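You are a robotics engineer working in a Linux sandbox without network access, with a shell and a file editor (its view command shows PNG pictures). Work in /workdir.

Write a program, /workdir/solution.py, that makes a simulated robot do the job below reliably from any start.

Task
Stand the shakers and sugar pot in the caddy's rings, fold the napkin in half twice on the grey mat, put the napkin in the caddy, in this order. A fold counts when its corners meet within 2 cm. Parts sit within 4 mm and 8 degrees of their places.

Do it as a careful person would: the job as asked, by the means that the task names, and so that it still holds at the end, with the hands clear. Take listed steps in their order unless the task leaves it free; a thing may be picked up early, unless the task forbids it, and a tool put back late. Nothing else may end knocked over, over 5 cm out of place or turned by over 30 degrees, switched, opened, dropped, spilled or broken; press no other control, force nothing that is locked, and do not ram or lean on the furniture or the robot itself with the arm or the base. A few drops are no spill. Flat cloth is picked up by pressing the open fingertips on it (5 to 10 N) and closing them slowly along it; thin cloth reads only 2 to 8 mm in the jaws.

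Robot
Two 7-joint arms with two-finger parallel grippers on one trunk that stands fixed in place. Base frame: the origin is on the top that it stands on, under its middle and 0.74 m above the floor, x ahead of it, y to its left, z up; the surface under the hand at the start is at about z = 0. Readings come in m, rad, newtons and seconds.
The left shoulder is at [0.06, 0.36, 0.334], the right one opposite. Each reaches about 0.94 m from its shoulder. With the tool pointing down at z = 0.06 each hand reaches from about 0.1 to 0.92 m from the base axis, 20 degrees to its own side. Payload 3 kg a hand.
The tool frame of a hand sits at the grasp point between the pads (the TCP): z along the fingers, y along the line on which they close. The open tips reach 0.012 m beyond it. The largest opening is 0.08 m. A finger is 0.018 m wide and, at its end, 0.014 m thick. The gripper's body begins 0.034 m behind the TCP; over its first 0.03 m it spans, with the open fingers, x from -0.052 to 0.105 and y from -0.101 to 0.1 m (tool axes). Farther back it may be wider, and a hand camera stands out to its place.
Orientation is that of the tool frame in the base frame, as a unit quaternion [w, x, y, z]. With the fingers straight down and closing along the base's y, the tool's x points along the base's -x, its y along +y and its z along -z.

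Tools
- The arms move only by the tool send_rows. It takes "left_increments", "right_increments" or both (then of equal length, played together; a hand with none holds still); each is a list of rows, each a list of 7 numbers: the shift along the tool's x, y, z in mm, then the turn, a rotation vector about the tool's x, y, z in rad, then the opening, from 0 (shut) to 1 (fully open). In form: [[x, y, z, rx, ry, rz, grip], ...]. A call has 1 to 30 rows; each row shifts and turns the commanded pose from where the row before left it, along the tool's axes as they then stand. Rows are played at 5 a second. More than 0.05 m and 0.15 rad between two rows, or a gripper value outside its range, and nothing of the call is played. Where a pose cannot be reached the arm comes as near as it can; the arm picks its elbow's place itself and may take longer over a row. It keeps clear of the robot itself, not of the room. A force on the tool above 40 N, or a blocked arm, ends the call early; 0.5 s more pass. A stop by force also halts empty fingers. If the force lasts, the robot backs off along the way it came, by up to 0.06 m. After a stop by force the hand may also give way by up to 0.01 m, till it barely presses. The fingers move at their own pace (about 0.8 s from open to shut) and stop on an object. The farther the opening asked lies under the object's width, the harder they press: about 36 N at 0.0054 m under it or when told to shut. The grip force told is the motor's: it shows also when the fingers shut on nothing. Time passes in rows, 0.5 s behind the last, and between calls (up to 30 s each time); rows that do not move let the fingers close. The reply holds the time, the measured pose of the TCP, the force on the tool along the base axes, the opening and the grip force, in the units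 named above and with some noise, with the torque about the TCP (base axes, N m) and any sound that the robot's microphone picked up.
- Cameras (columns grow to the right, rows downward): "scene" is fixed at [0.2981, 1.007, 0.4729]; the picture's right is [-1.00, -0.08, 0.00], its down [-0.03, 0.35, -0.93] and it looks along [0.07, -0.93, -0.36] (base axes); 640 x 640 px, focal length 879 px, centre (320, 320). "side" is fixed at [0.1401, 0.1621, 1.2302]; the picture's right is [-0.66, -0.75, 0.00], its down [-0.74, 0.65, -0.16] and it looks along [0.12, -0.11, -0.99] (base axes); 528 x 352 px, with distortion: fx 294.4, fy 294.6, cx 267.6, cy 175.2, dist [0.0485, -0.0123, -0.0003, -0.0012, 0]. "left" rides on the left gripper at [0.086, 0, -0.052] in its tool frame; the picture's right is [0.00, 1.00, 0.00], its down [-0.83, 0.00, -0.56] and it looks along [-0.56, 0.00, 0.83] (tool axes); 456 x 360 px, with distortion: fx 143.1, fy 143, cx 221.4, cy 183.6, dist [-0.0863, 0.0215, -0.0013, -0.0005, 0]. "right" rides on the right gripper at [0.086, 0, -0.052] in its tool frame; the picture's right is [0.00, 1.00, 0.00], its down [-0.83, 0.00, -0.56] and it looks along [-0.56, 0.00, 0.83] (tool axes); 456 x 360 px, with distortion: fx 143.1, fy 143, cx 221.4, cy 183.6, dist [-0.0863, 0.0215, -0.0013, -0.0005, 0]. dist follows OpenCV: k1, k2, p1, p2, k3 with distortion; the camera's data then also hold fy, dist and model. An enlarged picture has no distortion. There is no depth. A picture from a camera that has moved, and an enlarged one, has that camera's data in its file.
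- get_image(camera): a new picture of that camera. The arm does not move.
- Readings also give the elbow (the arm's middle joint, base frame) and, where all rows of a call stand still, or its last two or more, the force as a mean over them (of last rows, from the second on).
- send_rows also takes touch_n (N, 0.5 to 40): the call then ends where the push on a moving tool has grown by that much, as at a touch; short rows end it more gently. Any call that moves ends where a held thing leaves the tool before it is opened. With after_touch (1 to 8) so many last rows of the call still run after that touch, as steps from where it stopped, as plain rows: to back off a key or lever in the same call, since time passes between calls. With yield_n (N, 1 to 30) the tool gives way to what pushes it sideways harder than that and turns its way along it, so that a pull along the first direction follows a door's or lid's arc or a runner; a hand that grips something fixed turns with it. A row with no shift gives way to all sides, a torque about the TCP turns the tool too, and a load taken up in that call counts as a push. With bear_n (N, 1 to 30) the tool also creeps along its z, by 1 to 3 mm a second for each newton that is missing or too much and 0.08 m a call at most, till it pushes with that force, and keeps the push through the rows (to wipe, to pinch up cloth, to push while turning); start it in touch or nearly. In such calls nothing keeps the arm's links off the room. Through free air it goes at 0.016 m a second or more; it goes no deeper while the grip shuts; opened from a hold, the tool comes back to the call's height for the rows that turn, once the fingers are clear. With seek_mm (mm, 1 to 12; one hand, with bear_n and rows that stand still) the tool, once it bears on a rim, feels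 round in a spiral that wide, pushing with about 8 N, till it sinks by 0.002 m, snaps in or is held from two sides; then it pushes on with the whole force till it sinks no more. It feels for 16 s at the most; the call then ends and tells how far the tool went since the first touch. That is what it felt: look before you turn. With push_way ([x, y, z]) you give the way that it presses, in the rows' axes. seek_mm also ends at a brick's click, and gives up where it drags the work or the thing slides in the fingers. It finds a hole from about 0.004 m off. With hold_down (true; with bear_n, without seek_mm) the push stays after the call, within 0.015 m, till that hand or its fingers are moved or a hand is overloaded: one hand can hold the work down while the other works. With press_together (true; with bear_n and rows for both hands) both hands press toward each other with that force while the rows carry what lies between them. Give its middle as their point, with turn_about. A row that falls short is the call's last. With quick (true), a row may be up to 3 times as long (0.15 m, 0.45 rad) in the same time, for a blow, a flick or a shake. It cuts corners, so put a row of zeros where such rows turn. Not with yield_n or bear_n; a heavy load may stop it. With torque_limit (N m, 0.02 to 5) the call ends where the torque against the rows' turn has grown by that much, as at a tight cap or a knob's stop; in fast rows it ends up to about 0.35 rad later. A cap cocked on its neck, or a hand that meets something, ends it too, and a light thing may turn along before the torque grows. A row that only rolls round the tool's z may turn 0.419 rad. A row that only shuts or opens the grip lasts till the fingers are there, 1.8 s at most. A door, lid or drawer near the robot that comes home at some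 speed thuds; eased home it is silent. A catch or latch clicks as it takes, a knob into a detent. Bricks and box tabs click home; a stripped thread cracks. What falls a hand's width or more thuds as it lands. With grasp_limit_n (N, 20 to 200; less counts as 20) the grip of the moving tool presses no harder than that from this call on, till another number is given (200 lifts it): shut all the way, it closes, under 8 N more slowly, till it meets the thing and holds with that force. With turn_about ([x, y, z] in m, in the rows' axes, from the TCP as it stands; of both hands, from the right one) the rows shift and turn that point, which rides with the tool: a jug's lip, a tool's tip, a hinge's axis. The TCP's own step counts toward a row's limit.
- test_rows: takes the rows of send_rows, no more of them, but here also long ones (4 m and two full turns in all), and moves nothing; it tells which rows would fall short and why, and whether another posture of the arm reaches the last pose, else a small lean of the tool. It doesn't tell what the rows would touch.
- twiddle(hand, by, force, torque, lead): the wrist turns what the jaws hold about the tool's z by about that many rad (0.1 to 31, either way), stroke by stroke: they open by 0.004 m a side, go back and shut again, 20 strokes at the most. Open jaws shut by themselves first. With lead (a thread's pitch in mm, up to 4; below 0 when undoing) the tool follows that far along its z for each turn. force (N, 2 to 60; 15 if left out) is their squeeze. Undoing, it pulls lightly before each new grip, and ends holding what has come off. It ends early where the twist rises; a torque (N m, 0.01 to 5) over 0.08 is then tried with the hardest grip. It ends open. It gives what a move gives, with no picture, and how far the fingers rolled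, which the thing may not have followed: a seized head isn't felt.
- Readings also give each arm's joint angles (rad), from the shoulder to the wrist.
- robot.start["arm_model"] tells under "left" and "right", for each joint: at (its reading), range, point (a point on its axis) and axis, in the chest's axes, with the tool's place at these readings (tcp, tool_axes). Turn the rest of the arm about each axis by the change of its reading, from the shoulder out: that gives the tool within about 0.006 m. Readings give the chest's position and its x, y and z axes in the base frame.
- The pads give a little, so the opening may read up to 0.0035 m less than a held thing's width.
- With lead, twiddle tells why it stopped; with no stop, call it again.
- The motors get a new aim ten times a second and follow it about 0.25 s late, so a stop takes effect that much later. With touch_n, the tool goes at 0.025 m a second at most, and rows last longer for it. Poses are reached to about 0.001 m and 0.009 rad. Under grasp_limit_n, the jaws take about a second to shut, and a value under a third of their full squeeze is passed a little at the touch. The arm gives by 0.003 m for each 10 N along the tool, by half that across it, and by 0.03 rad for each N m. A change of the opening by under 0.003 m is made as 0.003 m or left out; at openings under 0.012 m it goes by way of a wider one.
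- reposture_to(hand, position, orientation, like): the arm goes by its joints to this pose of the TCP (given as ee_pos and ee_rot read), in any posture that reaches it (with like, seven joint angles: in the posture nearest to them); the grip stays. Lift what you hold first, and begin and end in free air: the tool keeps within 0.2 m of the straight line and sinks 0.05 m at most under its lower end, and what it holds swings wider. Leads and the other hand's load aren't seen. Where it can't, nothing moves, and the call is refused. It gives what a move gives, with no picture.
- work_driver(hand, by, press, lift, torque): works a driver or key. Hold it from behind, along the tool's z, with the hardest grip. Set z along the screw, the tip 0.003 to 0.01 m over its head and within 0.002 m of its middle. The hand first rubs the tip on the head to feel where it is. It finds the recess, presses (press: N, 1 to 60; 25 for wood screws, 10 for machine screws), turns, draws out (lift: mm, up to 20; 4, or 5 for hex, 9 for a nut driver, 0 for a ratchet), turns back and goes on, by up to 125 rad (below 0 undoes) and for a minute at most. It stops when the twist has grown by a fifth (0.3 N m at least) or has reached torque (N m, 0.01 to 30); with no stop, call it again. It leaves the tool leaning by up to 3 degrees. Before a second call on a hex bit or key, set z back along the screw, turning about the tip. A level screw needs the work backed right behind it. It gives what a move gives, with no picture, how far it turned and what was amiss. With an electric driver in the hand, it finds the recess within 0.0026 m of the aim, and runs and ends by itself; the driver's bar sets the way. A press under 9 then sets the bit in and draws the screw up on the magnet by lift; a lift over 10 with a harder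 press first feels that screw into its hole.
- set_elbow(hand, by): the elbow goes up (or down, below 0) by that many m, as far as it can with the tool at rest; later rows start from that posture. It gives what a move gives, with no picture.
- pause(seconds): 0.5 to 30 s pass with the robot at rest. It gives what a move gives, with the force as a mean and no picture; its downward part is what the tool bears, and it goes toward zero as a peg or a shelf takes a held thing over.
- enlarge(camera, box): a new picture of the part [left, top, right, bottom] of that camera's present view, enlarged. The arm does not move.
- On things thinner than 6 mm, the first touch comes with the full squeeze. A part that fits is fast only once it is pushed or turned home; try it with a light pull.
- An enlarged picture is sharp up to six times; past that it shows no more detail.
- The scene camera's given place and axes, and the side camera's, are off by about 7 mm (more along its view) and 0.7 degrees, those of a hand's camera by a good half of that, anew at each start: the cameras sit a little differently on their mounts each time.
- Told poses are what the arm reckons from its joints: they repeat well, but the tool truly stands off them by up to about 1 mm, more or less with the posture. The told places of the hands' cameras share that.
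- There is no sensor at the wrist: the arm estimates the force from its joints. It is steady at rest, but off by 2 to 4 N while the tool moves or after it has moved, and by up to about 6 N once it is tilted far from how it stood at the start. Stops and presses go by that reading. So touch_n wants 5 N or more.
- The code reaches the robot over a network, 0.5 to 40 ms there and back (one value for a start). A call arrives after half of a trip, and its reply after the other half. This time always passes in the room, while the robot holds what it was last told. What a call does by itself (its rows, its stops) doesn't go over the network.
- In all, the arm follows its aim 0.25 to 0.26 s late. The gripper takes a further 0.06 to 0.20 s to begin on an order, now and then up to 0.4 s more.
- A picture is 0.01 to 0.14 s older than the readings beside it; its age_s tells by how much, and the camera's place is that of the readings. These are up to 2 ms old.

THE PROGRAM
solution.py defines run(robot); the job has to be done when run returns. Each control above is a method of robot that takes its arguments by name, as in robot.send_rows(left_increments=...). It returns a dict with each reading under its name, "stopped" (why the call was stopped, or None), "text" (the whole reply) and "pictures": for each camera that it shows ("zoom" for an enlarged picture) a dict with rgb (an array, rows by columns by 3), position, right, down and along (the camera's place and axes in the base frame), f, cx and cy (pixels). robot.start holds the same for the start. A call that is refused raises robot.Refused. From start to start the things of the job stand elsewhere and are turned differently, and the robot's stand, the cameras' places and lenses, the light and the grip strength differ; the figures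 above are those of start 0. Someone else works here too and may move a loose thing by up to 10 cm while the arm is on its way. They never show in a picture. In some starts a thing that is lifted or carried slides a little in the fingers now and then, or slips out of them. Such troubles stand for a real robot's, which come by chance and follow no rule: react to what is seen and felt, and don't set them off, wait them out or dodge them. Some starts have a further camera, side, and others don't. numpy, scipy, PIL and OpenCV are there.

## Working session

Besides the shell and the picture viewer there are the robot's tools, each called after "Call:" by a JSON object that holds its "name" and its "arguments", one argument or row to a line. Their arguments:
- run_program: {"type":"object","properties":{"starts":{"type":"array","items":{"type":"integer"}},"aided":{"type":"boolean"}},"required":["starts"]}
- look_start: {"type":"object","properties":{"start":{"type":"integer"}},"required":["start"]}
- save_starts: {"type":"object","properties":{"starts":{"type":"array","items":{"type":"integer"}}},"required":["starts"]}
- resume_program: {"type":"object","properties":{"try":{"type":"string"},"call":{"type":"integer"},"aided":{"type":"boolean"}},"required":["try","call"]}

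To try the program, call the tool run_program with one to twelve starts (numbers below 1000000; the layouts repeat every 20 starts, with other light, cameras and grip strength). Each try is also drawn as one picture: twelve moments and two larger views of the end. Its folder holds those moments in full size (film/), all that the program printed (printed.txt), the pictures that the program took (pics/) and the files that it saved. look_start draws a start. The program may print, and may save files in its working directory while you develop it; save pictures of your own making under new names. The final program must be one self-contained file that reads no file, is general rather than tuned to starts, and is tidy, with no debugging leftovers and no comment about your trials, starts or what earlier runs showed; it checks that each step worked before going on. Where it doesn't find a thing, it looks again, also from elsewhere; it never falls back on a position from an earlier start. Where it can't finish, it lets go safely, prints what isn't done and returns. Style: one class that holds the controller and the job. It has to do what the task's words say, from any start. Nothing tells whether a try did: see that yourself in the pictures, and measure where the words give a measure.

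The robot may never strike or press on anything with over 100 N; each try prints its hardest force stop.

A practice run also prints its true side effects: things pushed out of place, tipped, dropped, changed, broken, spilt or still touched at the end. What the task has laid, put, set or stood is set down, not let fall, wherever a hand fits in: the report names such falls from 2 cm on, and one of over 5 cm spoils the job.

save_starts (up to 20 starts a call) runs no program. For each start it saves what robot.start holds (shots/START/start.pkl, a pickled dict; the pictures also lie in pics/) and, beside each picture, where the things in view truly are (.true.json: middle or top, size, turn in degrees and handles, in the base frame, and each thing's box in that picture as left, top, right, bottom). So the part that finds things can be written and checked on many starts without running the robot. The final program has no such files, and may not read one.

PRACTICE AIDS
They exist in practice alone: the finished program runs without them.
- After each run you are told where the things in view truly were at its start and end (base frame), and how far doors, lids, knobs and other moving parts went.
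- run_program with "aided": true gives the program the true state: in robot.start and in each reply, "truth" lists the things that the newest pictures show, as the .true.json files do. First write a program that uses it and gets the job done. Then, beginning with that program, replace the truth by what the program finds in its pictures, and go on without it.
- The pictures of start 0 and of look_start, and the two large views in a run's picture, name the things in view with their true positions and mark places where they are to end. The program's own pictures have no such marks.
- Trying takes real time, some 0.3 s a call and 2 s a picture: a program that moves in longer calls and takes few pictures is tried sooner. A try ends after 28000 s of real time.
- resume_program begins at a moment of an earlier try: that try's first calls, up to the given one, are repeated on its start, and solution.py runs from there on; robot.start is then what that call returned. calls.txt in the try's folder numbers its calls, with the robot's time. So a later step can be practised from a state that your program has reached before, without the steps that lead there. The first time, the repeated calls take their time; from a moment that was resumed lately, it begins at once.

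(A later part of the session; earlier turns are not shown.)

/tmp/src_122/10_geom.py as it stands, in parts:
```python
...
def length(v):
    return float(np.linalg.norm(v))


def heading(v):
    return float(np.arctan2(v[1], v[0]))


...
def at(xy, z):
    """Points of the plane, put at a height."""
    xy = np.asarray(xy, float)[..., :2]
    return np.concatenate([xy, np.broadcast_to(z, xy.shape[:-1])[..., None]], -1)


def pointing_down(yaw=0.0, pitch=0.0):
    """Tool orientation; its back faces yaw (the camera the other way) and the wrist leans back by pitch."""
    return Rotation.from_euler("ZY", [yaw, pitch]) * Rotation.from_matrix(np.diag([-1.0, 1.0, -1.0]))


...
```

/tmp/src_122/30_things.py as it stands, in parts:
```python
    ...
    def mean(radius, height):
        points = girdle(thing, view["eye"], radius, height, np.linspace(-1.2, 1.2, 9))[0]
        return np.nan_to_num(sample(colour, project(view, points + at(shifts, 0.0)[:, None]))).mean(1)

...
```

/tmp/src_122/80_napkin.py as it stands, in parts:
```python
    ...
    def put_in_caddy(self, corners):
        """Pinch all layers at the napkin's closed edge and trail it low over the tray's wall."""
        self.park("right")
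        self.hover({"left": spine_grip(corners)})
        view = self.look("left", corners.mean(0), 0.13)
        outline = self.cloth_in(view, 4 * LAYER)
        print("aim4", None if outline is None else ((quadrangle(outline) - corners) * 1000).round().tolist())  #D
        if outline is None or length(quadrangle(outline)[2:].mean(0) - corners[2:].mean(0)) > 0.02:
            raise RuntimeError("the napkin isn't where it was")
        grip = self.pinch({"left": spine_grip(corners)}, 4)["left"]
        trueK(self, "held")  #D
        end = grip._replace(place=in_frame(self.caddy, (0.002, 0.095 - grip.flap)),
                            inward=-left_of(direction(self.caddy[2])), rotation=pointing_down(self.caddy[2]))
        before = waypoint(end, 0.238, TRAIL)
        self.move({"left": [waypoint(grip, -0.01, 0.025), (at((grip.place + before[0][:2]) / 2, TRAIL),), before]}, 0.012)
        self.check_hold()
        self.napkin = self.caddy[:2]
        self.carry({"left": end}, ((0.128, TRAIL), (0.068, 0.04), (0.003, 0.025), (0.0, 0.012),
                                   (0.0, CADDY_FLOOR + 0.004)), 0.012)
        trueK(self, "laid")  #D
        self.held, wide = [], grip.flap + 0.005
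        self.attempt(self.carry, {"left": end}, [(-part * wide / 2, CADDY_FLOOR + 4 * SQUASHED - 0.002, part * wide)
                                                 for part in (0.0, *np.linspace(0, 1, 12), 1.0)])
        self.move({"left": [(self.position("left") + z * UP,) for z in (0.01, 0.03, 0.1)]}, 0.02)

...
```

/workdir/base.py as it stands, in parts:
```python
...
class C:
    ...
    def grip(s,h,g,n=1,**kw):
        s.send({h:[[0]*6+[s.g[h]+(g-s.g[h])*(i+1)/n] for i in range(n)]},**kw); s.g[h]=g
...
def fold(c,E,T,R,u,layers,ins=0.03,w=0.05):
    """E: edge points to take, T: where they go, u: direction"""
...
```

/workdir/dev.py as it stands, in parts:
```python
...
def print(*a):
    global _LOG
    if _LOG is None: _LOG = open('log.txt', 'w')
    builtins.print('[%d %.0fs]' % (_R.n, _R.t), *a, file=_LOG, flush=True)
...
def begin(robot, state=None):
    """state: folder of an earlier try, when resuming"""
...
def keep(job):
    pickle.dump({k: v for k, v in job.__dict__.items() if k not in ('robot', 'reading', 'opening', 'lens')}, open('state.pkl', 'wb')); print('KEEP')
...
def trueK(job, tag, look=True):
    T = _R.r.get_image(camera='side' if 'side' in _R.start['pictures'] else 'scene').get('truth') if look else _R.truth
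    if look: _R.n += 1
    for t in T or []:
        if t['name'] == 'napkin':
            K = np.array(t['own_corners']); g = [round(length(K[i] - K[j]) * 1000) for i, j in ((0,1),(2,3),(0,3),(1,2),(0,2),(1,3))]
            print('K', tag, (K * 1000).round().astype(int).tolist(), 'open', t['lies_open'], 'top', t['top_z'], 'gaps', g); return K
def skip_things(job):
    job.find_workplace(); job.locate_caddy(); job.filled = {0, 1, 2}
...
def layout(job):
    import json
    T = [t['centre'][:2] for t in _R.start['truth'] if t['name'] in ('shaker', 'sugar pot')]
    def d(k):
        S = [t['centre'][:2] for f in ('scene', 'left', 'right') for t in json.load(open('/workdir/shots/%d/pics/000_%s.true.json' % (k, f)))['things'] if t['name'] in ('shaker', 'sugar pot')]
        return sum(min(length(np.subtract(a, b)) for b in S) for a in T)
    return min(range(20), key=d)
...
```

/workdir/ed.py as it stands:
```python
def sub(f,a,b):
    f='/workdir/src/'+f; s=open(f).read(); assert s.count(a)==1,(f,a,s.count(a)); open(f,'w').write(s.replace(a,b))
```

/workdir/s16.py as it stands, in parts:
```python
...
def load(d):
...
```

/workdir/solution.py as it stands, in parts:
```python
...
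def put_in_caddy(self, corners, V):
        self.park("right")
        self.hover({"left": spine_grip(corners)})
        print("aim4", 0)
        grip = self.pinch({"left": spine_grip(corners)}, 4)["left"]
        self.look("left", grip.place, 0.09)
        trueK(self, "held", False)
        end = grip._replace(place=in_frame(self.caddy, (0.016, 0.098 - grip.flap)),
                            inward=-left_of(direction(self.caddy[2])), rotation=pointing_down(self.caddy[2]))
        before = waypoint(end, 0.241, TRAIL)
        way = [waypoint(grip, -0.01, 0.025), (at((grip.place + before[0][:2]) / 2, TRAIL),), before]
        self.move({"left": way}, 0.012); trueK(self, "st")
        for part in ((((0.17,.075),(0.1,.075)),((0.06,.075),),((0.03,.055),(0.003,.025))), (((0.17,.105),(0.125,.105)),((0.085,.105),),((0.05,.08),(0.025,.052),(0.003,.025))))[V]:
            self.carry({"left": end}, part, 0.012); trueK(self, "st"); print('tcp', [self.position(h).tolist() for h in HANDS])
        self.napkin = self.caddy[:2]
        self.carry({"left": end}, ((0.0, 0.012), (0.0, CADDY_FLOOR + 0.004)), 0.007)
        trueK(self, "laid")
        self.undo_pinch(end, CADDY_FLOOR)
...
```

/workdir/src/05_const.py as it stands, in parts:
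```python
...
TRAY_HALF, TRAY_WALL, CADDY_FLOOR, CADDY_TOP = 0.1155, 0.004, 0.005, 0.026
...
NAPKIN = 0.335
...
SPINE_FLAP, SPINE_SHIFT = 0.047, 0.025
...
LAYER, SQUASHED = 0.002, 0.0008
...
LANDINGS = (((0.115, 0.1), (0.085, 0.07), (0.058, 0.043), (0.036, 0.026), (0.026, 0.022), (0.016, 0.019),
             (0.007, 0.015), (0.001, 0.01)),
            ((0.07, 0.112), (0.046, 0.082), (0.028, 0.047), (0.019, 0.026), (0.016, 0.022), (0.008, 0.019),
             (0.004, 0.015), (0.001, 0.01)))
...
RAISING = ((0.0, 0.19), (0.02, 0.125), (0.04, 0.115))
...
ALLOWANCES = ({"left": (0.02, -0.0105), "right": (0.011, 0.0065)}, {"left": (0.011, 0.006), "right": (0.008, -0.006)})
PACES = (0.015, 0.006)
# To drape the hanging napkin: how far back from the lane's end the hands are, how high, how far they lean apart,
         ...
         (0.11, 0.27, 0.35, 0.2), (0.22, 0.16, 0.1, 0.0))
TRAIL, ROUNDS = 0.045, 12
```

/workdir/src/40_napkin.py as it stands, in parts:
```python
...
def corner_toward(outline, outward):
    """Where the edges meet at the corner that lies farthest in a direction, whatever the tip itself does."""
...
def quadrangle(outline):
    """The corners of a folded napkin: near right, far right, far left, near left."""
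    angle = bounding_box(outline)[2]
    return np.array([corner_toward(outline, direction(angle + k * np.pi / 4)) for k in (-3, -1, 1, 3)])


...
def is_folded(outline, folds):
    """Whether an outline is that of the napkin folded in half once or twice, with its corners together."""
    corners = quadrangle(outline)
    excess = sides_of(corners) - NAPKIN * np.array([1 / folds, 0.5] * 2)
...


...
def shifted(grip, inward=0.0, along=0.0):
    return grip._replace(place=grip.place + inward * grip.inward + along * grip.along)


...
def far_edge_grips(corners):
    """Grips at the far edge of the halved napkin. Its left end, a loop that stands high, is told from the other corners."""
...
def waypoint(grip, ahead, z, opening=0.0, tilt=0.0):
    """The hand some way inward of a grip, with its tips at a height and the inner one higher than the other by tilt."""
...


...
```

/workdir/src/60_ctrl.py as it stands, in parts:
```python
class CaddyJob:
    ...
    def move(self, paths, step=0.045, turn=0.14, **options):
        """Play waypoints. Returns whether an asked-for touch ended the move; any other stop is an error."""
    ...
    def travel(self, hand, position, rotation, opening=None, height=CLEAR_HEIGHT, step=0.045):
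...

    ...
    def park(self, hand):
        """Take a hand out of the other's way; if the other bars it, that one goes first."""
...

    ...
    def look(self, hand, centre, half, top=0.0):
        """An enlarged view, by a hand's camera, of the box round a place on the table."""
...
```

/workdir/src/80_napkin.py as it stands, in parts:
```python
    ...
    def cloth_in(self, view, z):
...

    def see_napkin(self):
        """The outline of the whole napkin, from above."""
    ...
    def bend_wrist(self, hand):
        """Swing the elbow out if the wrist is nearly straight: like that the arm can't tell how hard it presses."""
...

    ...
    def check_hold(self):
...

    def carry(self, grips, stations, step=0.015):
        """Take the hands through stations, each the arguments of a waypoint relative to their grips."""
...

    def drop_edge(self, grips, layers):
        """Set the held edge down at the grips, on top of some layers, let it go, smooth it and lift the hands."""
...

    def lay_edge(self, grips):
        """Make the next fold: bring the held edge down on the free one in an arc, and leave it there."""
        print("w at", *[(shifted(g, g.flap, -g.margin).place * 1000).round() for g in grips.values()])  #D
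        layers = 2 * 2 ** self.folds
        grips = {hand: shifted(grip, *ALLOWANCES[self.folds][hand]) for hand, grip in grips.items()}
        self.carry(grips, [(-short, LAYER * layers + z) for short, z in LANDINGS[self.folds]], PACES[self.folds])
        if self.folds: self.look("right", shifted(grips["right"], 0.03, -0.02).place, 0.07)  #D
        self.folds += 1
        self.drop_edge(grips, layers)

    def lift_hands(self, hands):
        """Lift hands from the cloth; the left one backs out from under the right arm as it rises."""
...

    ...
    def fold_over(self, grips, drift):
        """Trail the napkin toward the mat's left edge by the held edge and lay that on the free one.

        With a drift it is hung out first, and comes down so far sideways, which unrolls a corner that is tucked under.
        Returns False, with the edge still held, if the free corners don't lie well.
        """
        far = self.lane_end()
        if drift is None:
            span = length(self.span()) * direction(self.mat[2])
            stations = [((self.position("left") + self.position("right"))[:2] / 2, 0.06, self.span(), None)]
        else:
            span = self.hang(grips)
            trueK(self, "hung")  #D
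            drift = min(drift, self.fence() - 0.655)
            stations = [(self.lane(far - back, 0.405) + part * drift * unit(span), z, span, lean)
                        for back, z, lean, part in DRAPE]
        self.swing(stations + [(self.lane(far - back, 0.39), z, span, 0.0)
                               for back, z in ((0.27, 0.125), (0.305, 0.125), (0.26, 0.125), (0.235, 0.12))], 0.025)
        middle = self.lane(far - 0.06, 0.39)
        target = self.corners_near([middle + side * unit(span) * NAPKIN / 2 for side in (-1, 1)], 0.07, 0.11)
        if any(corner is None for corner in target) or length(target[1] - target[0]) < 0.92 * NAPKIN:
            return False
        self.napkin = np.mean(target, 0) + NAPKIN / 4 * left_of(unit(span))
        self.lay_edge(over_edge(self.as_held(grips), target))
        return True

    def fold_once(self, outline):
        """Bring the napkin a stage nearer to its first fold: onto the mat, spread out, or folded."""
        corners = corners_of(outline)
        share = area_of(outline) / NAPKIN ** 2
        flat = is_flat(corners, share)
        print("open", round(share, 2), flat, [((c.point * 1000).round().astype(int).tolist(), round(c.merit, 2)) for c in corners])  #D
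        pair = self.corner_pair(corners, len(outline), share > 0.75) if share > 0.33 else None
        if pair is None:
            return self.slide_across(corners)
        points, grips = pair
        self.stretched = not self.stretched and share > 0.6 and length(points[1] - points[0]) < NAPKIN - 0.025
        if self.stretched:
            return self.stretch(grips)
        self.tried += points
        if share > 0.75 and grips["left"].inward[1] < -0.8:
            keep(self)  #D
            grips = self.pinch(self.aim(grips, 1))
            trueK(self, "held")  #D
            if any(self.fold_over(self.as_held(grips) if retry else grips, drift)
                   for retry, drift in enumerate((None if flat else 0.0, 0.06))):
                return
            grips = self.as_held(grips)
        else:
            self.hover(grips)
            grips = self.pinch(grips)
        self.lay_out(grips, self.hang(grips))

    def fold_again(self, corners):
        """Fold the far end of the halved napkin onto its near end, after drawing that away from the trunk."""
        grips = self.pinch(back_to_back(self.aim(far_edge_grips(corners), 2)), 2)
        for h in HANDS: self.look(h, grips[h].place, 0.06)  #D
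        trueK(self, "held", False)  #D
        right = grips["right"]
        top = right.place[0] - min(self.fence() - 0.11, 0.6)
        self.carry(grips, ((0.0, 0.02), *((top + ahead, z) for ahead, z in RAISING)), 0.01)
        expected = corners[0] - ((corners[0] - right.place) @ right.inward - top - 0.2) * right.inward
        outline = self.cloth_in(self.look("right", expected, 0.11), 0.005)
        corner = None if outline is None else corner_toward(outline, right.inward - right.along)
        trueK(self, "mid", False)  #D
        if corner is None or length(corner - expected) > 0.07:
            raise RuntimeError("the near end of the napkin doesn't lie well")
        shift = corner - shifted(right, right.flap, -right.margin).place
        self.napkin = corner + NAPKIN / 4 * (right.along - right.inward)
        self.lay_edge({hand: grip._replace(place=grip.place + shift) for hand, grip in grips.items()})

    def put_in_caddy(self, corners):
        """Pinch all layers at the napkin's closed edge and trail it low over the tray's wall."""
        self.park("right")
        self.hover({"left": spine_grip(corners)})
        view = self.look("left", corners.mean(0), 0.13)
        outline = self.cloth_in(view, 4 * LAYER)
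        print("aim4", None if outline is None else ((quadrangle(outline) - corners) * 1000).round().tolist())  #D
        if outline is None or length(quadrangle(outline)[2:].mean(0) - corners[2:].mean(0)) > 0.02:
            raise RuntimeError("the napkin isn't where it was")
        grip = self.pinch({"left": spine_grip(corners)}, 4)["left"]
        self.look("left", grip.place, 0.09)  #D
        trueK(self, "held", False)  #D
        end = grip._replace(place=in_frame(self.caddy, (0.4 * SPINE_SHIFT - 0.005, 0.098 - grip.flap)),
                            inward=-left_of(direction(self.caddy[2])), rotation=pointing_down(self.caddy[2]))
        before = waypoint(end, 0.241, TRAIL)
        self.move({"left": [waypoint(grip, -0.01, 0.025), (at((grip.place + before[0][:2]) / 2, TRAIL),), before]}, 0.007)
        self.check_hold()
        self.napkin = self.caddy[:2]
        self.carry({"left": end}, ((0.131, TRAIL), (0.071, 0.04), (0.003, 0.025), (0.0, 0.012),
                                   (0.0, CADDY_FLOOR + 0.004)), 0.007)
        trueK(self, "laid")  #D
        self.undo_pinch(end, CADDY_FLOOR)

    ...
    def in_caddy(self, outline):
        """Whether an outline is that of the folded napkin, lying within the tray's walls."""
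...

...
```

```bash
cd /workdir && python3 - <<'E'
import pickle,glob
f=sorted(glob.glob('runs/137_start47/p*.pkl'))[-4]
p=pickle.load(open(f,'rb'))
print([t for t in p['truth'] if t['name']=='napkin'])
E
grep -n "K \|w pinch\|w at\|w cor\|tcp\|press" runs/137_start47/log.txt | tail -32 | cut -c1-170; cat s14.py
```

```text
[{'name': 'napkin', 'centre': [0.49, -0.178, 0.01], 'corners': [[0.412, -0.099, 0.014], [0.412, -0.266, 0.006], [0.576, -0.253, 0.005], [0.552, -0.087, 0.015]], 'top_z': 0.051, 'own_corners': [[0.412, -0.266, 0.006], [0.419, -0.256, 0.001], [0.47, -0.259, 0.028], [0.468, -0.266, 0.038]], 'lies_open': 0.24}]
44:[53 90s] K laid [[254, -257, 7], [268, -285, 1], [601, -263, 14], [588, -226, 7]] open 0.49 top 0.024 gaps [32, 40, 335, 334, 347, 325]
46:[67 129s] K seen1 [[265, -290, 10], [273, -282, 1], [601, -262, 11], [593, -269, 13]] open 0.5 top 0.024 gaps [14, 11, 329, 329, 337, 320]
52:[71 134s] K aimed [[265, -290, 10], [273, -282, 1], [601, -262, 11], [593, -269, 13]] open 0.5 top 0.024 gaps [14, 11, 329, 329, 337, 320]
54:[72 139s] press [(np.float64(0.016), 6.5, 0.391), (np.float64(0.016), 5.7, 0.321)]
55:[73 141s] w pinch [0.0025, 0.0029]
56:[73 141s] tcp [[0.557, -0.1352, 0.0267], [0.5561, -0.2359, 0.0278]]
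59:[75 141s] K held [[265, -290, 10], [273, -281, 1], [563, -261, 10], [562, -267, 21]] open 0.44 top 0.033 gaps [15, 13, 298, 291, 299, 290]
61:[77 147s] K mid [[412, -264, 9], [419, -256, 1], [566, -262, 112], [564, -269, 122]] open 0.29 top 0.137 gaps [13, 12, 189, 184, 185, 189]
62:[77 147s] w at [ 413. -104.] [ 410. -260.]
64:[79 149s] K ld [[412, -264, 9], [419, -256, 1], [524, -260, 117], [521, -266, 127]] open 0.25 top 0.141 gaps [13, 12, 161, 157, 156, 162]
65:[79 149s] w cor [ 409. -260.] [ 409. -260.]
67:[81 150s] K ld [[412, -265, 9], [419, -256, 1], [499, -260, 87], [497, -266, 98]] open 0.25 top 0.112 gaps [14, 13, 123, 118, 117, 125]
68:[81 150s] w cor [ 409. -260.] [ 411. -260.]
70:[83 151s] K ld [[412, -265, 7], [419, -256, 1], [481, -258, 52], [479, -265, 62]] open 0.25 top 0.077 gaps [13, 12, 87, 80, 83, 86]
71:[83 151s] w cor [ 410. -260.] [ 412. -261.]
73:[85 153s] K ld [[412, -266, 6], [419, -256, 1], [470, -259, 28], [468, -266, 38]] open 0.24 top 0.051 gaps [13, 12, 64, 58, 62, 62]
74:[85 153s] w cor [ 409. -259.] [ 412. -263.]
75:[88 155s] K laid [[403, -262, 6], [411, -252, 1], [454, -259, 8], [452, -265, 18]] open 0.23 top 0.032 gaps [14, 12, 51, 44, 51, 46]
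77:[98 182s] K seen2 [[409, -263, 1], [417, -253, 1], [399, -256, 14], [389, -266, 5]] open 0.28 top 0.022 gaps [13, 17, 21, 22, 18, 31]
81:[103 197s] press [(np.float64(0.0142), 9.1, 0.66)]
82:[104 198s] w pinch [0.0029]
83:[104 198s] tcp [[0.4943, -0.1393, 0.0238], [0.3733, -0.5743, 0.3]]
85:[105 198s] K held [[425, -279, 1], [432, -268, 1], [414, -273, 12], [406, -283, 9]] open 0.24 top 0.049 gaps [13, 13, 21, 22, 17, 31]
86:[107 201s] K st [[484, -168, 1], [494, -160, 1], [477, -157, 10], [465, -164, 6]] open 0.23 top 0.083 gaps [13, 14, 20, 19, 16, 30]
87:[109 204s] K st [[515, -46, 1], [523, -36, 1], [499, -30, 5], [489, -36, 2]] open 0.17 top 0.142 gaps [13, 12, 28, 25, 23, 34]
88:[109 204s] tcp [[0.5904, 0.052, 0.1163], [0.3732, -0.5743, 0.3]]
89:[111 206s] K st [[512, -17, 11], [525, -12, 6], [491, 1, 25], [486, -3, 20]] open 0.19 top 0.143 gaps [15, 8, 31, 41, 31, 42]
90:[111 206s] tcp [[0.5902, 0.0922, 0.1174], [0.3733, -0.5743, 0.3]]
91:[113 208s] K st [[516, 26, 14], [528, 26, 6], [493, 49, 7], [490, 39, 6]] open 0.22 top 0.062 gaps [14, 10, 30, 42, 33, 40]
92:[113 208s] tcp [[0.5903, 0.1735, 0.037], [0.3733, -0.5743, 0.3]]
93:[115 209s] K laid [[515, 29, 13], [528, 27, 6], [493, 54, 7], [489, 43, 6]] open 0.23 top 0.047 gaps [15, 12, 30, 44, 34, 42]
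95:[120 222s] K seen2 [[515, 28, 13], [528, 27, 6], [493, 53, 7], [488, 43, 6]] open 0.24 top 0.036 gaps [15, 11, 32, 44, 34, 43]
# s14.py runs: error budget of fold 2 (all relative to the planned corner P): A,B at mid | A at laid, end | C,D at end ; C,D - aimed corner before the pinch
import sys,glob,re,ast,numpy as np
f=lambda v:'(%3d %3d)'%tuple(np.round(v[:2])); R=[]
for d in sorted(sum([glob.glob(f'/workdir/runs/{a}*') for a in sys.argv[1:] if a[0]!='-'],[]),key=lambda d:(d[:17],int(d.split('start')[1]))):
    L=open(d+'/log.txt').read().split('\n'); E=[]; s=d[14:17]+' %2s'%d[23:]; tcp=None
    for l in L:
        m=re.search(r'K (\w+) (\[\[.*\]\])',l)
        if m: E.append((m.group(1),np.array(ast.literal_eval(m.group(2))),tcp))
        elif '] tcp ' in l: tcp=np.array(ast.literal_eval(l.split('tcp ')[1]))*1000
        elif '] w at' in l or '] w aim' in l: E.append((l.split()[3],np.array([float(x) for x in re.findall(r'-?\d+\.',l.split(' w ')[1])]).reshape(-1,2),0))
    tags=[e[0] for e in E]
    if 'seen2' in tags:
        i=tags.index('seen1'); h=max(j for j in range(i) if tags[j]=='held'); K,T=E[h][1:]
        B=np.argmin(np.linalg.norm(K-T[0],axis=1)); C=np.argmin(np.linalg.norm(K-T[1],axis=1)); A,D=sorted(set(range(4))-{B,C},key=lambda j:E[i][1][j,0])[:2]
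        G={}
        for t,K,T in E[i:]: G.setdefault(t,K[:,:2])
        P=G['at'][1]; Q=G['aim'][1]
        r=[G['aimed'][C]-Q,G['aimed'][D]-Q,G['mid'][A]-P,G['mid'][B]-P,G['laid'][A]-G['mid'][A],G['seen2'][A]-G['laid'][A],G['seen2'][C]-P,G['seen2'][D]-P,G['seen2'][C]-G['seen2'][A],G['seen2'][D]-G['seen2'][A]]
        if np.abs(r).max()<45: R.append(r)
        print(s,*map(f,r))
print('        C-aim     D-aim     Amid-P    Bmid-P   dA laid   dA end    C-P       D-P       C-A       D-A'); print('mean  ',*map(f,np.mean(R,0))); print('std   ',*map(f,np.std(R,0)))
```

```bash
cd /workdir && cat > s27.py <<'E'
# s27.py runs: predictors of where the top half ends in fold 2
import sys,glob,re,ast,numpy as np
R=[];N=[]
for d in sorted(sum([glob.glob(f'/workdir/runs/{a}*') for a in sys.argv[1:] if a[0]!='-'],[]),key=lambda d:(d[:17],int(d.split('start')[1]))):
    L=open(d+'/log.txt').read().split('\n'); E=[]; tcp=None
    for l in L:
        m=re.search(r'K (\w+) (\[\[.*\]\]).*top ([\d.]+)',l)
        if m: E.append((m.group(1),np.array(ast.literal_eval(m.group(2))),tcp,float(m.group(3))*1e3))
        elif '] tcp ' in l: tcp=np.array(ast.literal_eval(l.split('tcp ')[1]))*1000
        elif '] w at' in l or '] w aim' in l: E.append((l.split()[3],np.array([float(x) for x in re.findall(r'-?\d+\.',l.split(' w ')[1])]).reshape(-1,2),0,0))
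        elif 'w pinch' in l: E.append(('w',np.array(ast.literal_eval(l.split('pinch ')[1]))*1e3,0,0))
        elif 'CHASE' in l: E.append(('chase',float(l.split()[-1])*1e3,0,0))
    tags=[e[0] for e in E]
    if 'seen2' not in tags or 'seen1' not in tags: continue
    i=tags.index('seen1'); h=max(j for j in range(i) if tags[j]=='held'); K,T=E[h][1:3]
    B=np.argmin(np.linalg.norm(K-T[0],axis=1)); C=np.argmin(np.linalg.norm(K-T[1],axis=1)); A,D=sorted(set(range(4))-{B,C},key=lambda j:E[i][1][j,0])[:2]
    G={};TT={};Z={}
    for t,K,T,z in E[i:]: G.setdefault(t,K); TT.setdefault(t,T); Z.setdefault(t,z)
    P=G['at'][1][0]-G.get('chase',0); Q=G['aim'][1]; T=TT['held'][1]; e=G['seen2']; al=11 if d[14:17]<'135' else 8
    r=[(e[C,0]+e[D,0])/2-P-(3 if d[14:17]<'135' else 0),*G['w'],G['aimed'][C,0]-Q[0],G['aimed'][D,0]-Q[0],G['held'][C,0]-T[0],G['held'][D,0]-T[0],G['held'][C,2],G['held'][D,2],G['held'][A,0]-G['aimed'][A,0],G['laid'][C,0]-P,G['laid'][C,2],G['laid'][D,2],G['laid'][A,0]-G['mid'][A,0],e[A,0]-G['laid'][A,0],Z['laid'],Z['seen2'],e[C,0]-e[D,0],e[D,2]]
    if abs(r[0])<45: R.append(r); N.append(d[14:17]+'_'+d[23:])
H='top wl wr Caim Daim Ch Dh Cz Dz dAh Cl Clz Dlz dAl dAe zl ze C-D Dze'.split(); R=np.array(R)
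print(' '*7,*['%4s'%h for h in H])
for k in np.argsort(R[:,0]): print('%-7s'%N[k],*['%4.1f'%x if j in(1,2) else '%4d'%x for j,x in enumerate(R[k])])
print('std    ',*['%4.1f'%x for x in R.std(0)]); print('corr   ',*['%4.1f'%x for x in np.corrcoef(R.T)[0]])
E
python3 s27.py 131 135 136 137
```

```text
         top   wl   wr Caim Daim   Ch   Dh   Cz   Dz  dAh   Cl  Clz  Dlz  dAl  dAe   zl   ze  C-D  Dze
131_21   -16  2.7  2.7   -7    4    0    0   47   19    0   38   46   19  -11    3   46   25  -24   14
137_47   -16  2.5  2.9   -7    1    5    6   21   10    0   42   18    8   -8    6   32   22  -10   14
131_29   -12  3.2  3.0  -10    2    6    0   25   20    5   47   24   18  -19    4   35   19    0   12
136_42    -5 10.8  2.5  -20    2   -1    0   45   24   -1   33   43   23   -9    3   43   22    7   11
135_47    -4  2.5  3.2   -2    1   14    0   13   22    1   51   13   21    0    1   36   21   -8    3
131_25    -4  3.2  3.5   -9    2    4   -1   26   26    5   43   25   25   -3    4   36   26  -16    3
135_42    -4  3.7  2.3  -12    3    0   13   40   12   -2   36   36    7  -11    2   37   21  -10   14
131_28    -2  3.5  4.1  -12    0   -5    0   42   24   -1   32   39   21   -9    4   39   26  -14   15
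136_50    -2  3.1  2.8   -9    4    0    5   38   13    0   37   36   11  -16    6   39   36  -22   17
135_48    -1  3.4  2.5  -10    3    0    0   42   12   -2   37   39   10   -5    4   39   19   -9    5
136_41     0  3.0  2.8   -8    4    1    0   39   23    1   36   37   21  -21    3   37   18  -12   14
137_50     0  3.1  2.8   -7    4    0    0   35   21    1   37   33   19  -12    3   36   21  -10    7
137_42     1  3.2  2.3  -12    1    2   10   40   12   -8   36   39   12   -4    1   39   21  -10   16
136_47     1  2.9  2.3  -13    3    0    8   26   13    2   37   24   11   -9    5   34   18  -11   18
136_45     2  4.2  3.8  -14    2   -2    0   46   17   -5   25   40   15  -14    4   40   21    6   12
131_30     2  2.5  5.0   -5    1    9    1   27   20    0   49   26   18  -13    5   41   20   -8    4
135_41     2  4.0  4.2   -5    5    5    0   25   20   -1   43   23   18   -3    3   32   17   -4   10
131_20     2  4.0  2.6  -22    2    9    0   37   23    0   46   38   22   -8    3   46   35    5    2
136_49     3  2.9  2.6  -12    2   -1    5   41   12    0   35   39   10    0    3   39   23   -8   13
137_40     3  4.0  2.2  -14    3    4    8   41   15   -1   34   39   13   -5    5   39   20  -11   11
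135_53     3  3.4  3.2  -13    2   -1    1   38   18   -2   34   36   16    0    3   36   19   -5   11
131_26     3  3.7  2.8  -11    4    0   11   42   13   -4   36   38   11   -2    3   38   20   -9   14
137_44     4  3.9  2.3  -11    0    0   10   40   11    0   34   39   12    0    4   39   20  -11   15
135_40     4  3.1  2.2   -8    1   -2   12   39   13   -1   33   38   13   -1    5   39   17   -7   14
137_41     5  2.8  2.6   -8    3   -4   11   38   13    0   31   37   12    0    4   38   20   -4   13
137_48     5  3.1  2.5  -10    3   -1   10   41   12    1   35   37    9   -6    4   37   20  -12   14
131_31     5  3.2  2.6  -10    3   -2   12   40   12   -1   36   38   11   -1    4   38   19   -7   15
136_40     6  3.4  2.8  -10    2    0   10   39   10    1   37   38   11   -1    4   38   19   -8   13
131_24     6  2.8  2.5  -11    3    0   12   41   12    0   37   38   11   -2    5   42   36   -8   13
131_23     6  2.7  2.7  -15   -1    0    0   29   24   -1   40   29   24    0    4   35   21   -6    7
131_27     6  2.4  8.8   -7    1   -3   10   42   20    1   32   41   18    0    5   41   16   -7   13
136_43     6  2.9  2.5  -16    1   -2    6   42   11   -4   19   34   11   -6    4   36   18   -7   18
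137_46     6  3.5  3.5  -13    1    3    2   38   17    0   39   37   16   -2    3   37   18   -7   10
137_49     6  2.9  2.6  -15   -1   -6   11   43   12    0   26   40   12   -3    4   40   24  -11   16
135_50     6  8.7  2.5   -7    3   -1    7   39   13    0   23   33   11   -4    3   36   19    5    6
137_51     7  2.4  3.2  -27    0   -6    6   14   13    0   45   12   11   -4    5   34   20   20   18
135_45     7  3.2  2.8  -10    2    0    4   42   13   -5   34   39   13   -2    3   39   20  -10   16
136_44     7  3.1  3.9  -10    0    1   -1   19   16   -1   41   16   12   -2    4   29   21   -6    7
131_22     8  2.9  4.4   -9    2    5    4   14   10    0   45   14   10   -2    6   32   21  -13   15
136_48    10  3.4  4.5   -7    3    2   -1   18   12   -1   41   15   10   -1    4   32   21   -9   13
137_43    10  2.9  4.3   -9    0    5   13   35   13   -1   42   34   11    0    5   34   20   -9   13
135_44    11  3.1  4.2  -11    0    5    0   18   10   -1   43   14    9    3    2   27   18  -10   15
137_45    12  2.8  3.2  -11    2    1   -2   20   11    0   41   18    9   -7    5   34   25  -17   16
136_46    13  3.0  2.5  -11    0   -3    7   39   12    1   30   34   10  -10    6   36   19   -2   18
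135_46    13  2.7  2.5  -12    1   -4    9   42   12   -5   29   38   11    0    4   38   19   -9   16
std      6.6  1.4  1.1  4.3  1.4  4.3  5.1  9.7  4.7  2.3  6.6  9.3  4.7  5.5  1.2  3.7  4.4  7.4  4.3
corr     1.0 -0.1  0.2 -0.2 -0.3 -0.3  0.2 -0.1 -0.4 -0.3 -0.2 -0.1 -0.4  0.5  0.2 -0.3 -0.2  0.2  0.2
```

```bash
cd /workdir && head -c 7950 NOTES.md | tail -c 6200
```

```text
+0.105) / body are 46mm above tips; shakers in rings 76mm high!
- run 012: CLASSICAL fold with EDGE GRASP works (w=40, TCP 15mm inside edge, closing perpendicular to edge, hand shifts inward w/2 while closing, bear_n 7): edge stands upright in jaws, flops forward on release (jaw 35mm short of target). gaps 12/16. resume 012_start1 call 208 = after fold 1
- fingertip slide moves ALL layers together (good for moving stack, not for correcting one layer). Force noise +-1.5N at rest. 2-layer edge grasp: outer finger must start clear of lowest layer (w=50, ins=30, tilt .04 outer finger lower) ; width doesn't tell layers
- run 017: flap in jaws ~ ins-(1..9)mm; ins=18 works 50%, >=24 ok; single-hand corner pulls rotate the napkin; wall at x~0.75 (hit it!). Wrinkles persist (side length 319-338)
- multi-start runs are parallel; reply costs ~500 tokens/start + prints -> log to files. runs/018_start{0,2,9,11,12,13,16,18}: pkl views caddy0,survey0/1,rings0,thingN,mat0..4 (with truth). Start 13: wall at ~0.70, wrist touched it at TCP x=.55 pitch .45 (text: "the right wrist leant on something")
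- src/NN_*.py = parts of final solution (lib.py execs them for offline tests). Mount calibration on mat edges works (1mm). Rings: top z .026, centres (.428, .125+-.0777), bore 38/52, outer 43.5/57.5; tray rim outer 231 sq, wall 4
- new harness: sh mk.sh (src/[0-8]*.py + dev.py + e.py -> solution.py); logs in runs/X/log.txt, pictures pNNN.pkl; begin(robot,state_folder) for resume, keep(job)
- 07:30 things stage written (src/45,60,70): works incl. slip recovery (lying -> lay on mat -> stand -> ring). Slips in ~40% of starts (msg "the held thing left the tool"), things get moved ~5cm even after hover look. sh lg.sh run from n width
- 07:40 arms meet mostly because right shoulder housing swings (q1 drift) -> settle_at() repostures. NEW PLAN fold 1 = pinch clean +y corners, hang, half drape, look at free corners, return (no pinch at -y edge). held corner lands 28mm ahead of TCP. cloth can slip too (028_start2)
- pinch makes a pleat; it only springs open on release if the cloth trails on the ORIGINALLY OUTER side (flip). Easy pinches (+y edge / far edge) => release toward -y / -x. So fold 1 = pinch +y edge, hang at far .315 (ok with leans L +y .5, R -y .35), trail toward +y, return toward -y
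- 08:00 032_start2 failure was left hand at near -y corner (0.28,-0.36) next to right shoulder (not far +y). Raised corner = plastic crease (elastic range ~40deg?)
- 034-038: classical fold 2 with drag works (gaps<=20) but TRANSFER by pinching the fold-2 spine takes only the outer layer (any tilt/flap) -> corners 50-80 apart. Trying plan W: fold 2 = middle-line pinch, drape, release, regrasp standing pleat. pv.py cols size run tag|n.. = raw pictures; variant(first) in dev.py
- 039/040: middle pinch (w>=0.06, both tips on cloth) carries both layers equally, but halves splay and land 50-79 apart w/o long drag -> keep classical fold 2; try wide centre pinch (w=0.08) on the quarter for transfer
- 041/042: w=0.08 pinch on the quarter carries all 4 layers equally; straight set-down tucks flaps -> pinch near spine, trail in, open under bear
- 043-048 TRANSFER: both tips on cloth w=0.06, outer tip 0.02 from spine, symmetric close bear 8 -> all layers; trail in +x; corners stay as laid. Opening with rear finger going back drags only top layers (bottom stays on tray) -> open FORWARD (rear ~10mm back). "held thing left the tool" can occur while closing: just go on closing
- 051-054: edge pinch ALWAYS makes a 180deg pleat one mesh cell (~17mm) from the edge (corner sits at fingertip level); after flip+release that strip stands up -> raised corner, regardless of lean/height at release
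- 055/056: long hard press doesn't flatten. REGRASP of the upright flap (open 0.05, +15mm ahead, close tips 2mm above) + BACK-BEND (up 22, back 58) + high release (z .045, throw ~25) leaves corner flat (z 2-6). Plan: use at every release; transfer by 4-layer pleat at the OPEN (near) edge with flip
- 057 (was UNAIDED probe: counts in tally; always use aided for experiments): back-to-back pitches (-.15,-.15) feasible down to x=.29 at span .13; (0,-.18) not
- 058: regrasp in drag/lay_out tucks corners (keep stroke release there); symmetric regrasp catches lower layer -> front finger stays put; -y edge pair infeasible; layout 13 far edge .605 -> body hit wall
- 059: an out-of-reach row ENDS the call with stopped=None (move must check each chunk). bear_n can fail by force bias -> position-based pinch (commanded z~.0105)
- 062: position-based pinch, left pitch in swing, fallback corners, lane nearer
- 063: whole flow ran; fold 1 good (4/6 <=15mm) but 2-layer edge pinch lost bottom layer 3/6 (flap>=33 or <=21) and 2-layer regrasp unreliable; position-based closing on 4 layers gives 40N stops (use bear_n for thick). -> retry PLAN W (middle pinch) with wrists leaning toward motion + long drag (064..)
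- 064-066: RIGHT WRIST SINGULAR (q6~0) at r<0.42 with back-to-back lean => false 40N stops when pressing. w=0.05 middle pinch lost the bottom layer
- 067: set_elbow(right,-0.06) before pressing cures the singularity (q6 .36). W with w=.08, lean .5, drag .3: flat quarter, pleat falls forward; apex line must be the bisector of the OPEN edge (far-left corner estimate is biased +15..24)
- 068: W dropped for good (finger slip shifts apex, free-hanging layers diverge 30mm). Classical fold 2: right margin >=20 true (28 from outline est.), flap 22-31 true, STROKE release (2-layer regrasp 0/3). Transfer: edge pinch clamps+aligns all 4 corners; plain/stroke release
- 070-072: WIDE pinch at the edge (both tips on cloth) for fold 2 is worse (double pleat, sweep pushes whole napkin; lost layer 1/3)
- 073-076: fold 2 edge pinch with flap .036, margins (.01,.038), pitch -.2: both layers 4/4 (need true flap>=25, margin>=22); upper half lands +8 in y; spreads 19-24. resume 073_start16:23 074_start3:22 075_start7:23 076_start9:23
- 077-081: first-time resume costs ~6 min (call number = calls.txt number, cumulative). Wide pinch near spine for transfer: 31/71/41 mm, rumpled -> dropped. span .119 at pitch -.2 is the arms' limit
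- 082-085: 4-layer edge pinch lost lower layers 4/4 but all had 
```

```bash
cd /workdir && cat ov.py | head -40; python3 ov.py 4 0.0009 seen2:0 '136_start41' '136_start46' '136_start50' '137_start47' '137_start45' '137_start50' '137_start41' '137_start46'
```

```text
from lib import *
import re
# ov.py cols cell tag[:k[:back]],.. runs : top-down views with contrast, grid every 50 mm
cols,cell=int(sys.argv[1]),float(sys.argv[2]); ims=[]
for run in sorted(sum([glob.glob('/workdir/runs/'+a) for a in sys.argv[4:]],[]),key=lambda d:(d[:17],int(d.split('start')[1]))):
    run=run.split('/')[-1]; L=open(f'/workdir/runs/{run}/log.txt').read().split('\n')
    for spec in sys.argv[3].split(','):
        tag,k,back=(spec.split(':')+['-1','1'][len(spec.split(':'))-1:])
        idx=[i for i,l in enumerate(L) if 'K '+tag in l]
        if not idx: continue
        n=[int(re.match(r'\[(\d+)',l).group(1)) for l in L[:idx[int(k)]] if '   pic ' in l][-int(back)]
        v=P(run,n); m=cloth_mask(v); o=outline_of(v,m,0.004); lo,hi=o.min(0)-0.012,o.max(0)+0.012
        im=np.float32(top(v,lo,hi,cell,0.004)); g=np.log(im.mean(2)+5); M=np.float32(sample(np.float32(m),project(v,at(floor_grid(lo,hi,cell),0.004)))>.5)
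        bl=cv2.GaussianBlur(g*M,(0,0),.012/cell)/(cv2.GaussianBlur(M,(0,0),.012/cell)+1e-6); im=np.uint8(np.clip(140+600*(g-bl),0,255)*M); im=np.dstack([im]*3)
        px=lambda p:(int(round((p[1]-lo[1])/cell)),int(round((p[0]-lo[0])/cell)))
        for t in v['picture'].get('truth') or []:
            if t['name']=='napkin':
                for j,p in enumerate(on_plane(v,project(v,np.array(t['own_corners'])),0.004)): cv2.circle(im,px(p),3,[(255,0,255),(255,0,0),(0,0,255),(0,200,0)][j],-1)
        for y in np.arange(-.6,.3,.05):
            for x in np.arange(.1,.7,.05): cv2.circle(im,px((x,y)),1,(0,255,255),-1)
        cv2.putText(im,run[9:]+':%d'%n,(3,12),0,.45,(255,255,0)); ims.append(im)
save(ims,cols)
```

View /workdir/v/m.png

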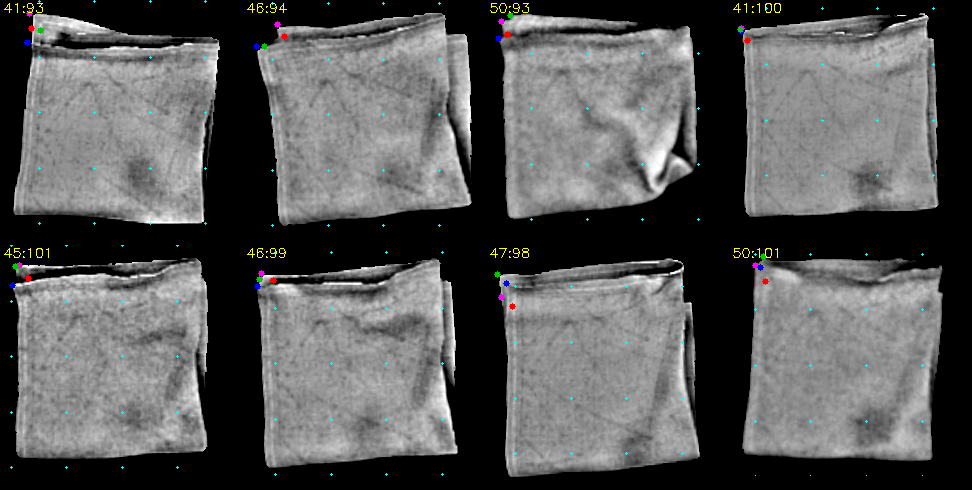

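```bash
cd /workdir && python3 - <<'E'
from ed import sub
sub('80_napkin.py','''        self.carry(grips, ((0.0, 0.02), *((top + ahead, z) for ahead, z in RAISING)), 0.01)
        expected = corners[0] - ((corners[0] - right.place) @ right.inward - top - 0.2) * right.inward
        outline = self.cloth_in(self.look("right", expected, 0.11), 0.005)
        corner = None if outline is None else corner_toward(outline, right.inward - right.along)
        trueK(self, "mid", False)  #D
        if corner is None or length(corner - expected) > 0.07:
            raise RuntimeError("the near end of the napkin doesn't lie well")
        shift = corner - shifted(right, right.flap, -right.margin).place
        self.napkin = corner + NAPKIN / 4 * (right.along - right.inward)
        self.lay_edge({hand: grip._replace(place=grip.place + shift) for hand, grip in grips.items()})
''','''        self.carry(grips, ((0.0, 0.02), *((top + ahead, z) for ahead, z in RAISING)), 0.01)
        expected = corners[0] - ((corners[0] - right.place) @ right.inward - top - 0.2) * right.inward
        corner = self.near_corner(right, expected, 0.07)
        trueK(self, "mid", False)  #D
        if corner is None:
            raise RuntimeError("the near end of the napkin doesn't lie well")
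        shift = corner - shifted(right, right.flap, -right.margin).place
        grips = {hand: grip._replace(place=grip.place + shift) for hand, grip in grips.items()}
        self.napkin = corner + NAPKIN / 4 * (right.along - right.inward)
        self.land(grips, LANDINGS[1][:1])
        again = self.near_corner(right, corner, 0.035)
        trueK(self, "ld", False); print("w slid", None if again is None else ((again - corner) * 1000).round(1))  #D
        slid = np.zeros(2) if again is None else again - corner
        self.lay_edge({hand: grip._replace(place=grip.place + FOLLOW * slid) for hand, grip in grips.items()})

    def near_corner(self, grip, expected, reach):
        """The near right corner of the halved napkin, seen past the right hand's grip; None if it isn't within reach."""
        outline = self.cloth_in(self.look("right", expected, 0.04 + reach), 0.005)
        corner = None if outline is None else corner_toward(outline, grip.inward - grip.along)
        return None if corner is None or length(corner - expected) > reach else corner
''')
sub('80_napkin.py','''    def lay_edge(self, grips):
        """Make the next fold: bring the held edge down on the free one in an arc, and leave it there."""
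        print("w at", *[(shifted(g, g.flap, -g.margin).place * 1000).round() for g in grips.values()])  #D
        layers = 2 * 2 ** self.folds
        grips = {hand: shifted(grip, *ALLOWANCES[self.folds][hand]) for hand, grip in grips.items()}
        self.carry(grips, [(-short, LAYER * layers + z) for short, z in LANDINGS[self.folds]], PACES[self.folds])
        if self.folds: self.look("right", shifted(grips["right"], 0.03, -0.02).place, 0.07)  #D
        self.folds += 1
        self.drop_edge(grips, layers)
''','''    def land(self, grips, arc):
        """Take the held edge along an arc toward its place in the next fold. Returns the grips for that place."""
        grips = {hand: shifted(grip, *ALLOWANCES[self.folds][hand]) for hand, grip in grips.items()}
        self.carry(grips, [(-short, 2 * LAYER * 2 ** self.folds + z) for short, z in arc], PACES[self.folds])
        return grips

    def lay_edge(self, grips):
        """Make the next fold: bring the held edge down on the free one, and leave it there."""
        print("w at", *[(shifted(g, g.flap, -g.margin).place * 1000).round() for g in grips.values()])  #D
        grips = self.land(grips, LANDINGS[self.folds])
        self.folds += 1
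        self.drop_edge(grips, 2 ** self.folds)
''')
sub('80_napkin.py','length(target[1] - target[0]) < 0.92 * NAPKIN','length(target[1] - target[0]) < 0.96 * NAPKIN')
sub('80_napkin.py','(None if flat else 0.0, 0.06))):','(None if flat else 0.0, 0.06, 0.085, 0.04))):')
sub('80_napkin.py','(0.4 * SPINE_SHIFT - 0.005, 0.098 - grip.flap)','(0.016, 0.098 - grip.flap)')
sub('80_napkin.py','''        self.move({"left": [waypoint(grip, -0.01, 0.025), (at((grip.place + before[0][:2]) / 2, TRAIL),), before]}, 0.007)
        self.check_hold()
        self.napkin = self.caddy[:2]
        self.carry({"left": end}, ((0.131, TRAIL), (0.071, 0.04), (0.003, 0.025), (0.0, 0.012),
                                   (0.0, CADDY_FLOOR + 0.004)), 0.007)
''','''        self.move({"left": [waypoint(grip, -0.01, 0.025), (at((grip.place + before[0][:2]) / 2, TRAIL),), before]}, 0.012)
        self.check_hold()
        self.napkin = self.caddy[:2]
        self.carry({"left": end}, OVER_RIM, 0.01)
''')
sub('05_const.py','TRAIL, ROUNDS = 0.045, 12','''# The way of the folded napkin's closed edge into the tray: how far short of its place, and how high.
TRAIL = 0.045
OVER_RIM = ((0.17, 0.075), (0.06, 0.075), (0.03, 0.055), (0.003, 0.025), (0.0, 0.012), (0.0, CADDY_FLOOR + 0.004))
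ROUNDS = 12''')
sub('05_const.py','PACES = (0.015, 0.006)','''PACES = (0.015, 0.008)
# How much of the lower half's sliding, early in the second fold, the hands follow.
FOLLOW = 0.7''')
E
cat > e.py <<'E'
def until(job, folds):
    for _ in range(7):
        job.last = o = job.see_napkin()
        if job.folds == folds: keep(job); return
        if job.folds: is_folded(o, 1); job.fold_again(quadrangle(o))
        else: job.fold_once(o)
def crease(self, corners, V):
    g = far_edge_grips(corners)['left']
    left = corners[1] + corners[3] - corners[0]
    place = np.array([(corners[3][0] + left[0]) / 2, corners[2:].mean(0)[1]]) + g.along * 0.005
    g = g._replace(place=place, rotation=pointing_down(heading(g.along), -0.1))
    self.park('right')
    self.travel('left', *waypoint(g, 0, 0.06))
    self.bend_wrist('left')
    way = [waypoint(g, 0, z) for z in (0.06, 0.04, 0.028, 0.02, 0.012, 0.006, 0.003, 0.001, 0.001, 0.001)]
    if V: way = [waypoint(shifted(g, 0, 0.012), 0, z) for z in (0.06, 0.04, 0.028, 0.02, 0.012, 0.006, 0.003, 0.001, 0.001, 0.001)]
    self.move({'left': way}); trueK(self, 'pressed'); print('force', self.reading['left_ft_force'])
    self.lift_hands(['left'])
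@guarded
def run(robot):
    job = begin(robot); V = layout(job) % 2; print('VAR', V)
    skip_things(job); until(job, 1); is_folded(job.last, 1); crease(job, quadrangle(job.last), V)
    until(job, 2); is_folded(job.last, 2); job.put_in_caddy(quadrangle(job.last)); job.in_caddy(job.see_napkin())
E
sh mk.sh
```

```text
(no output)
```

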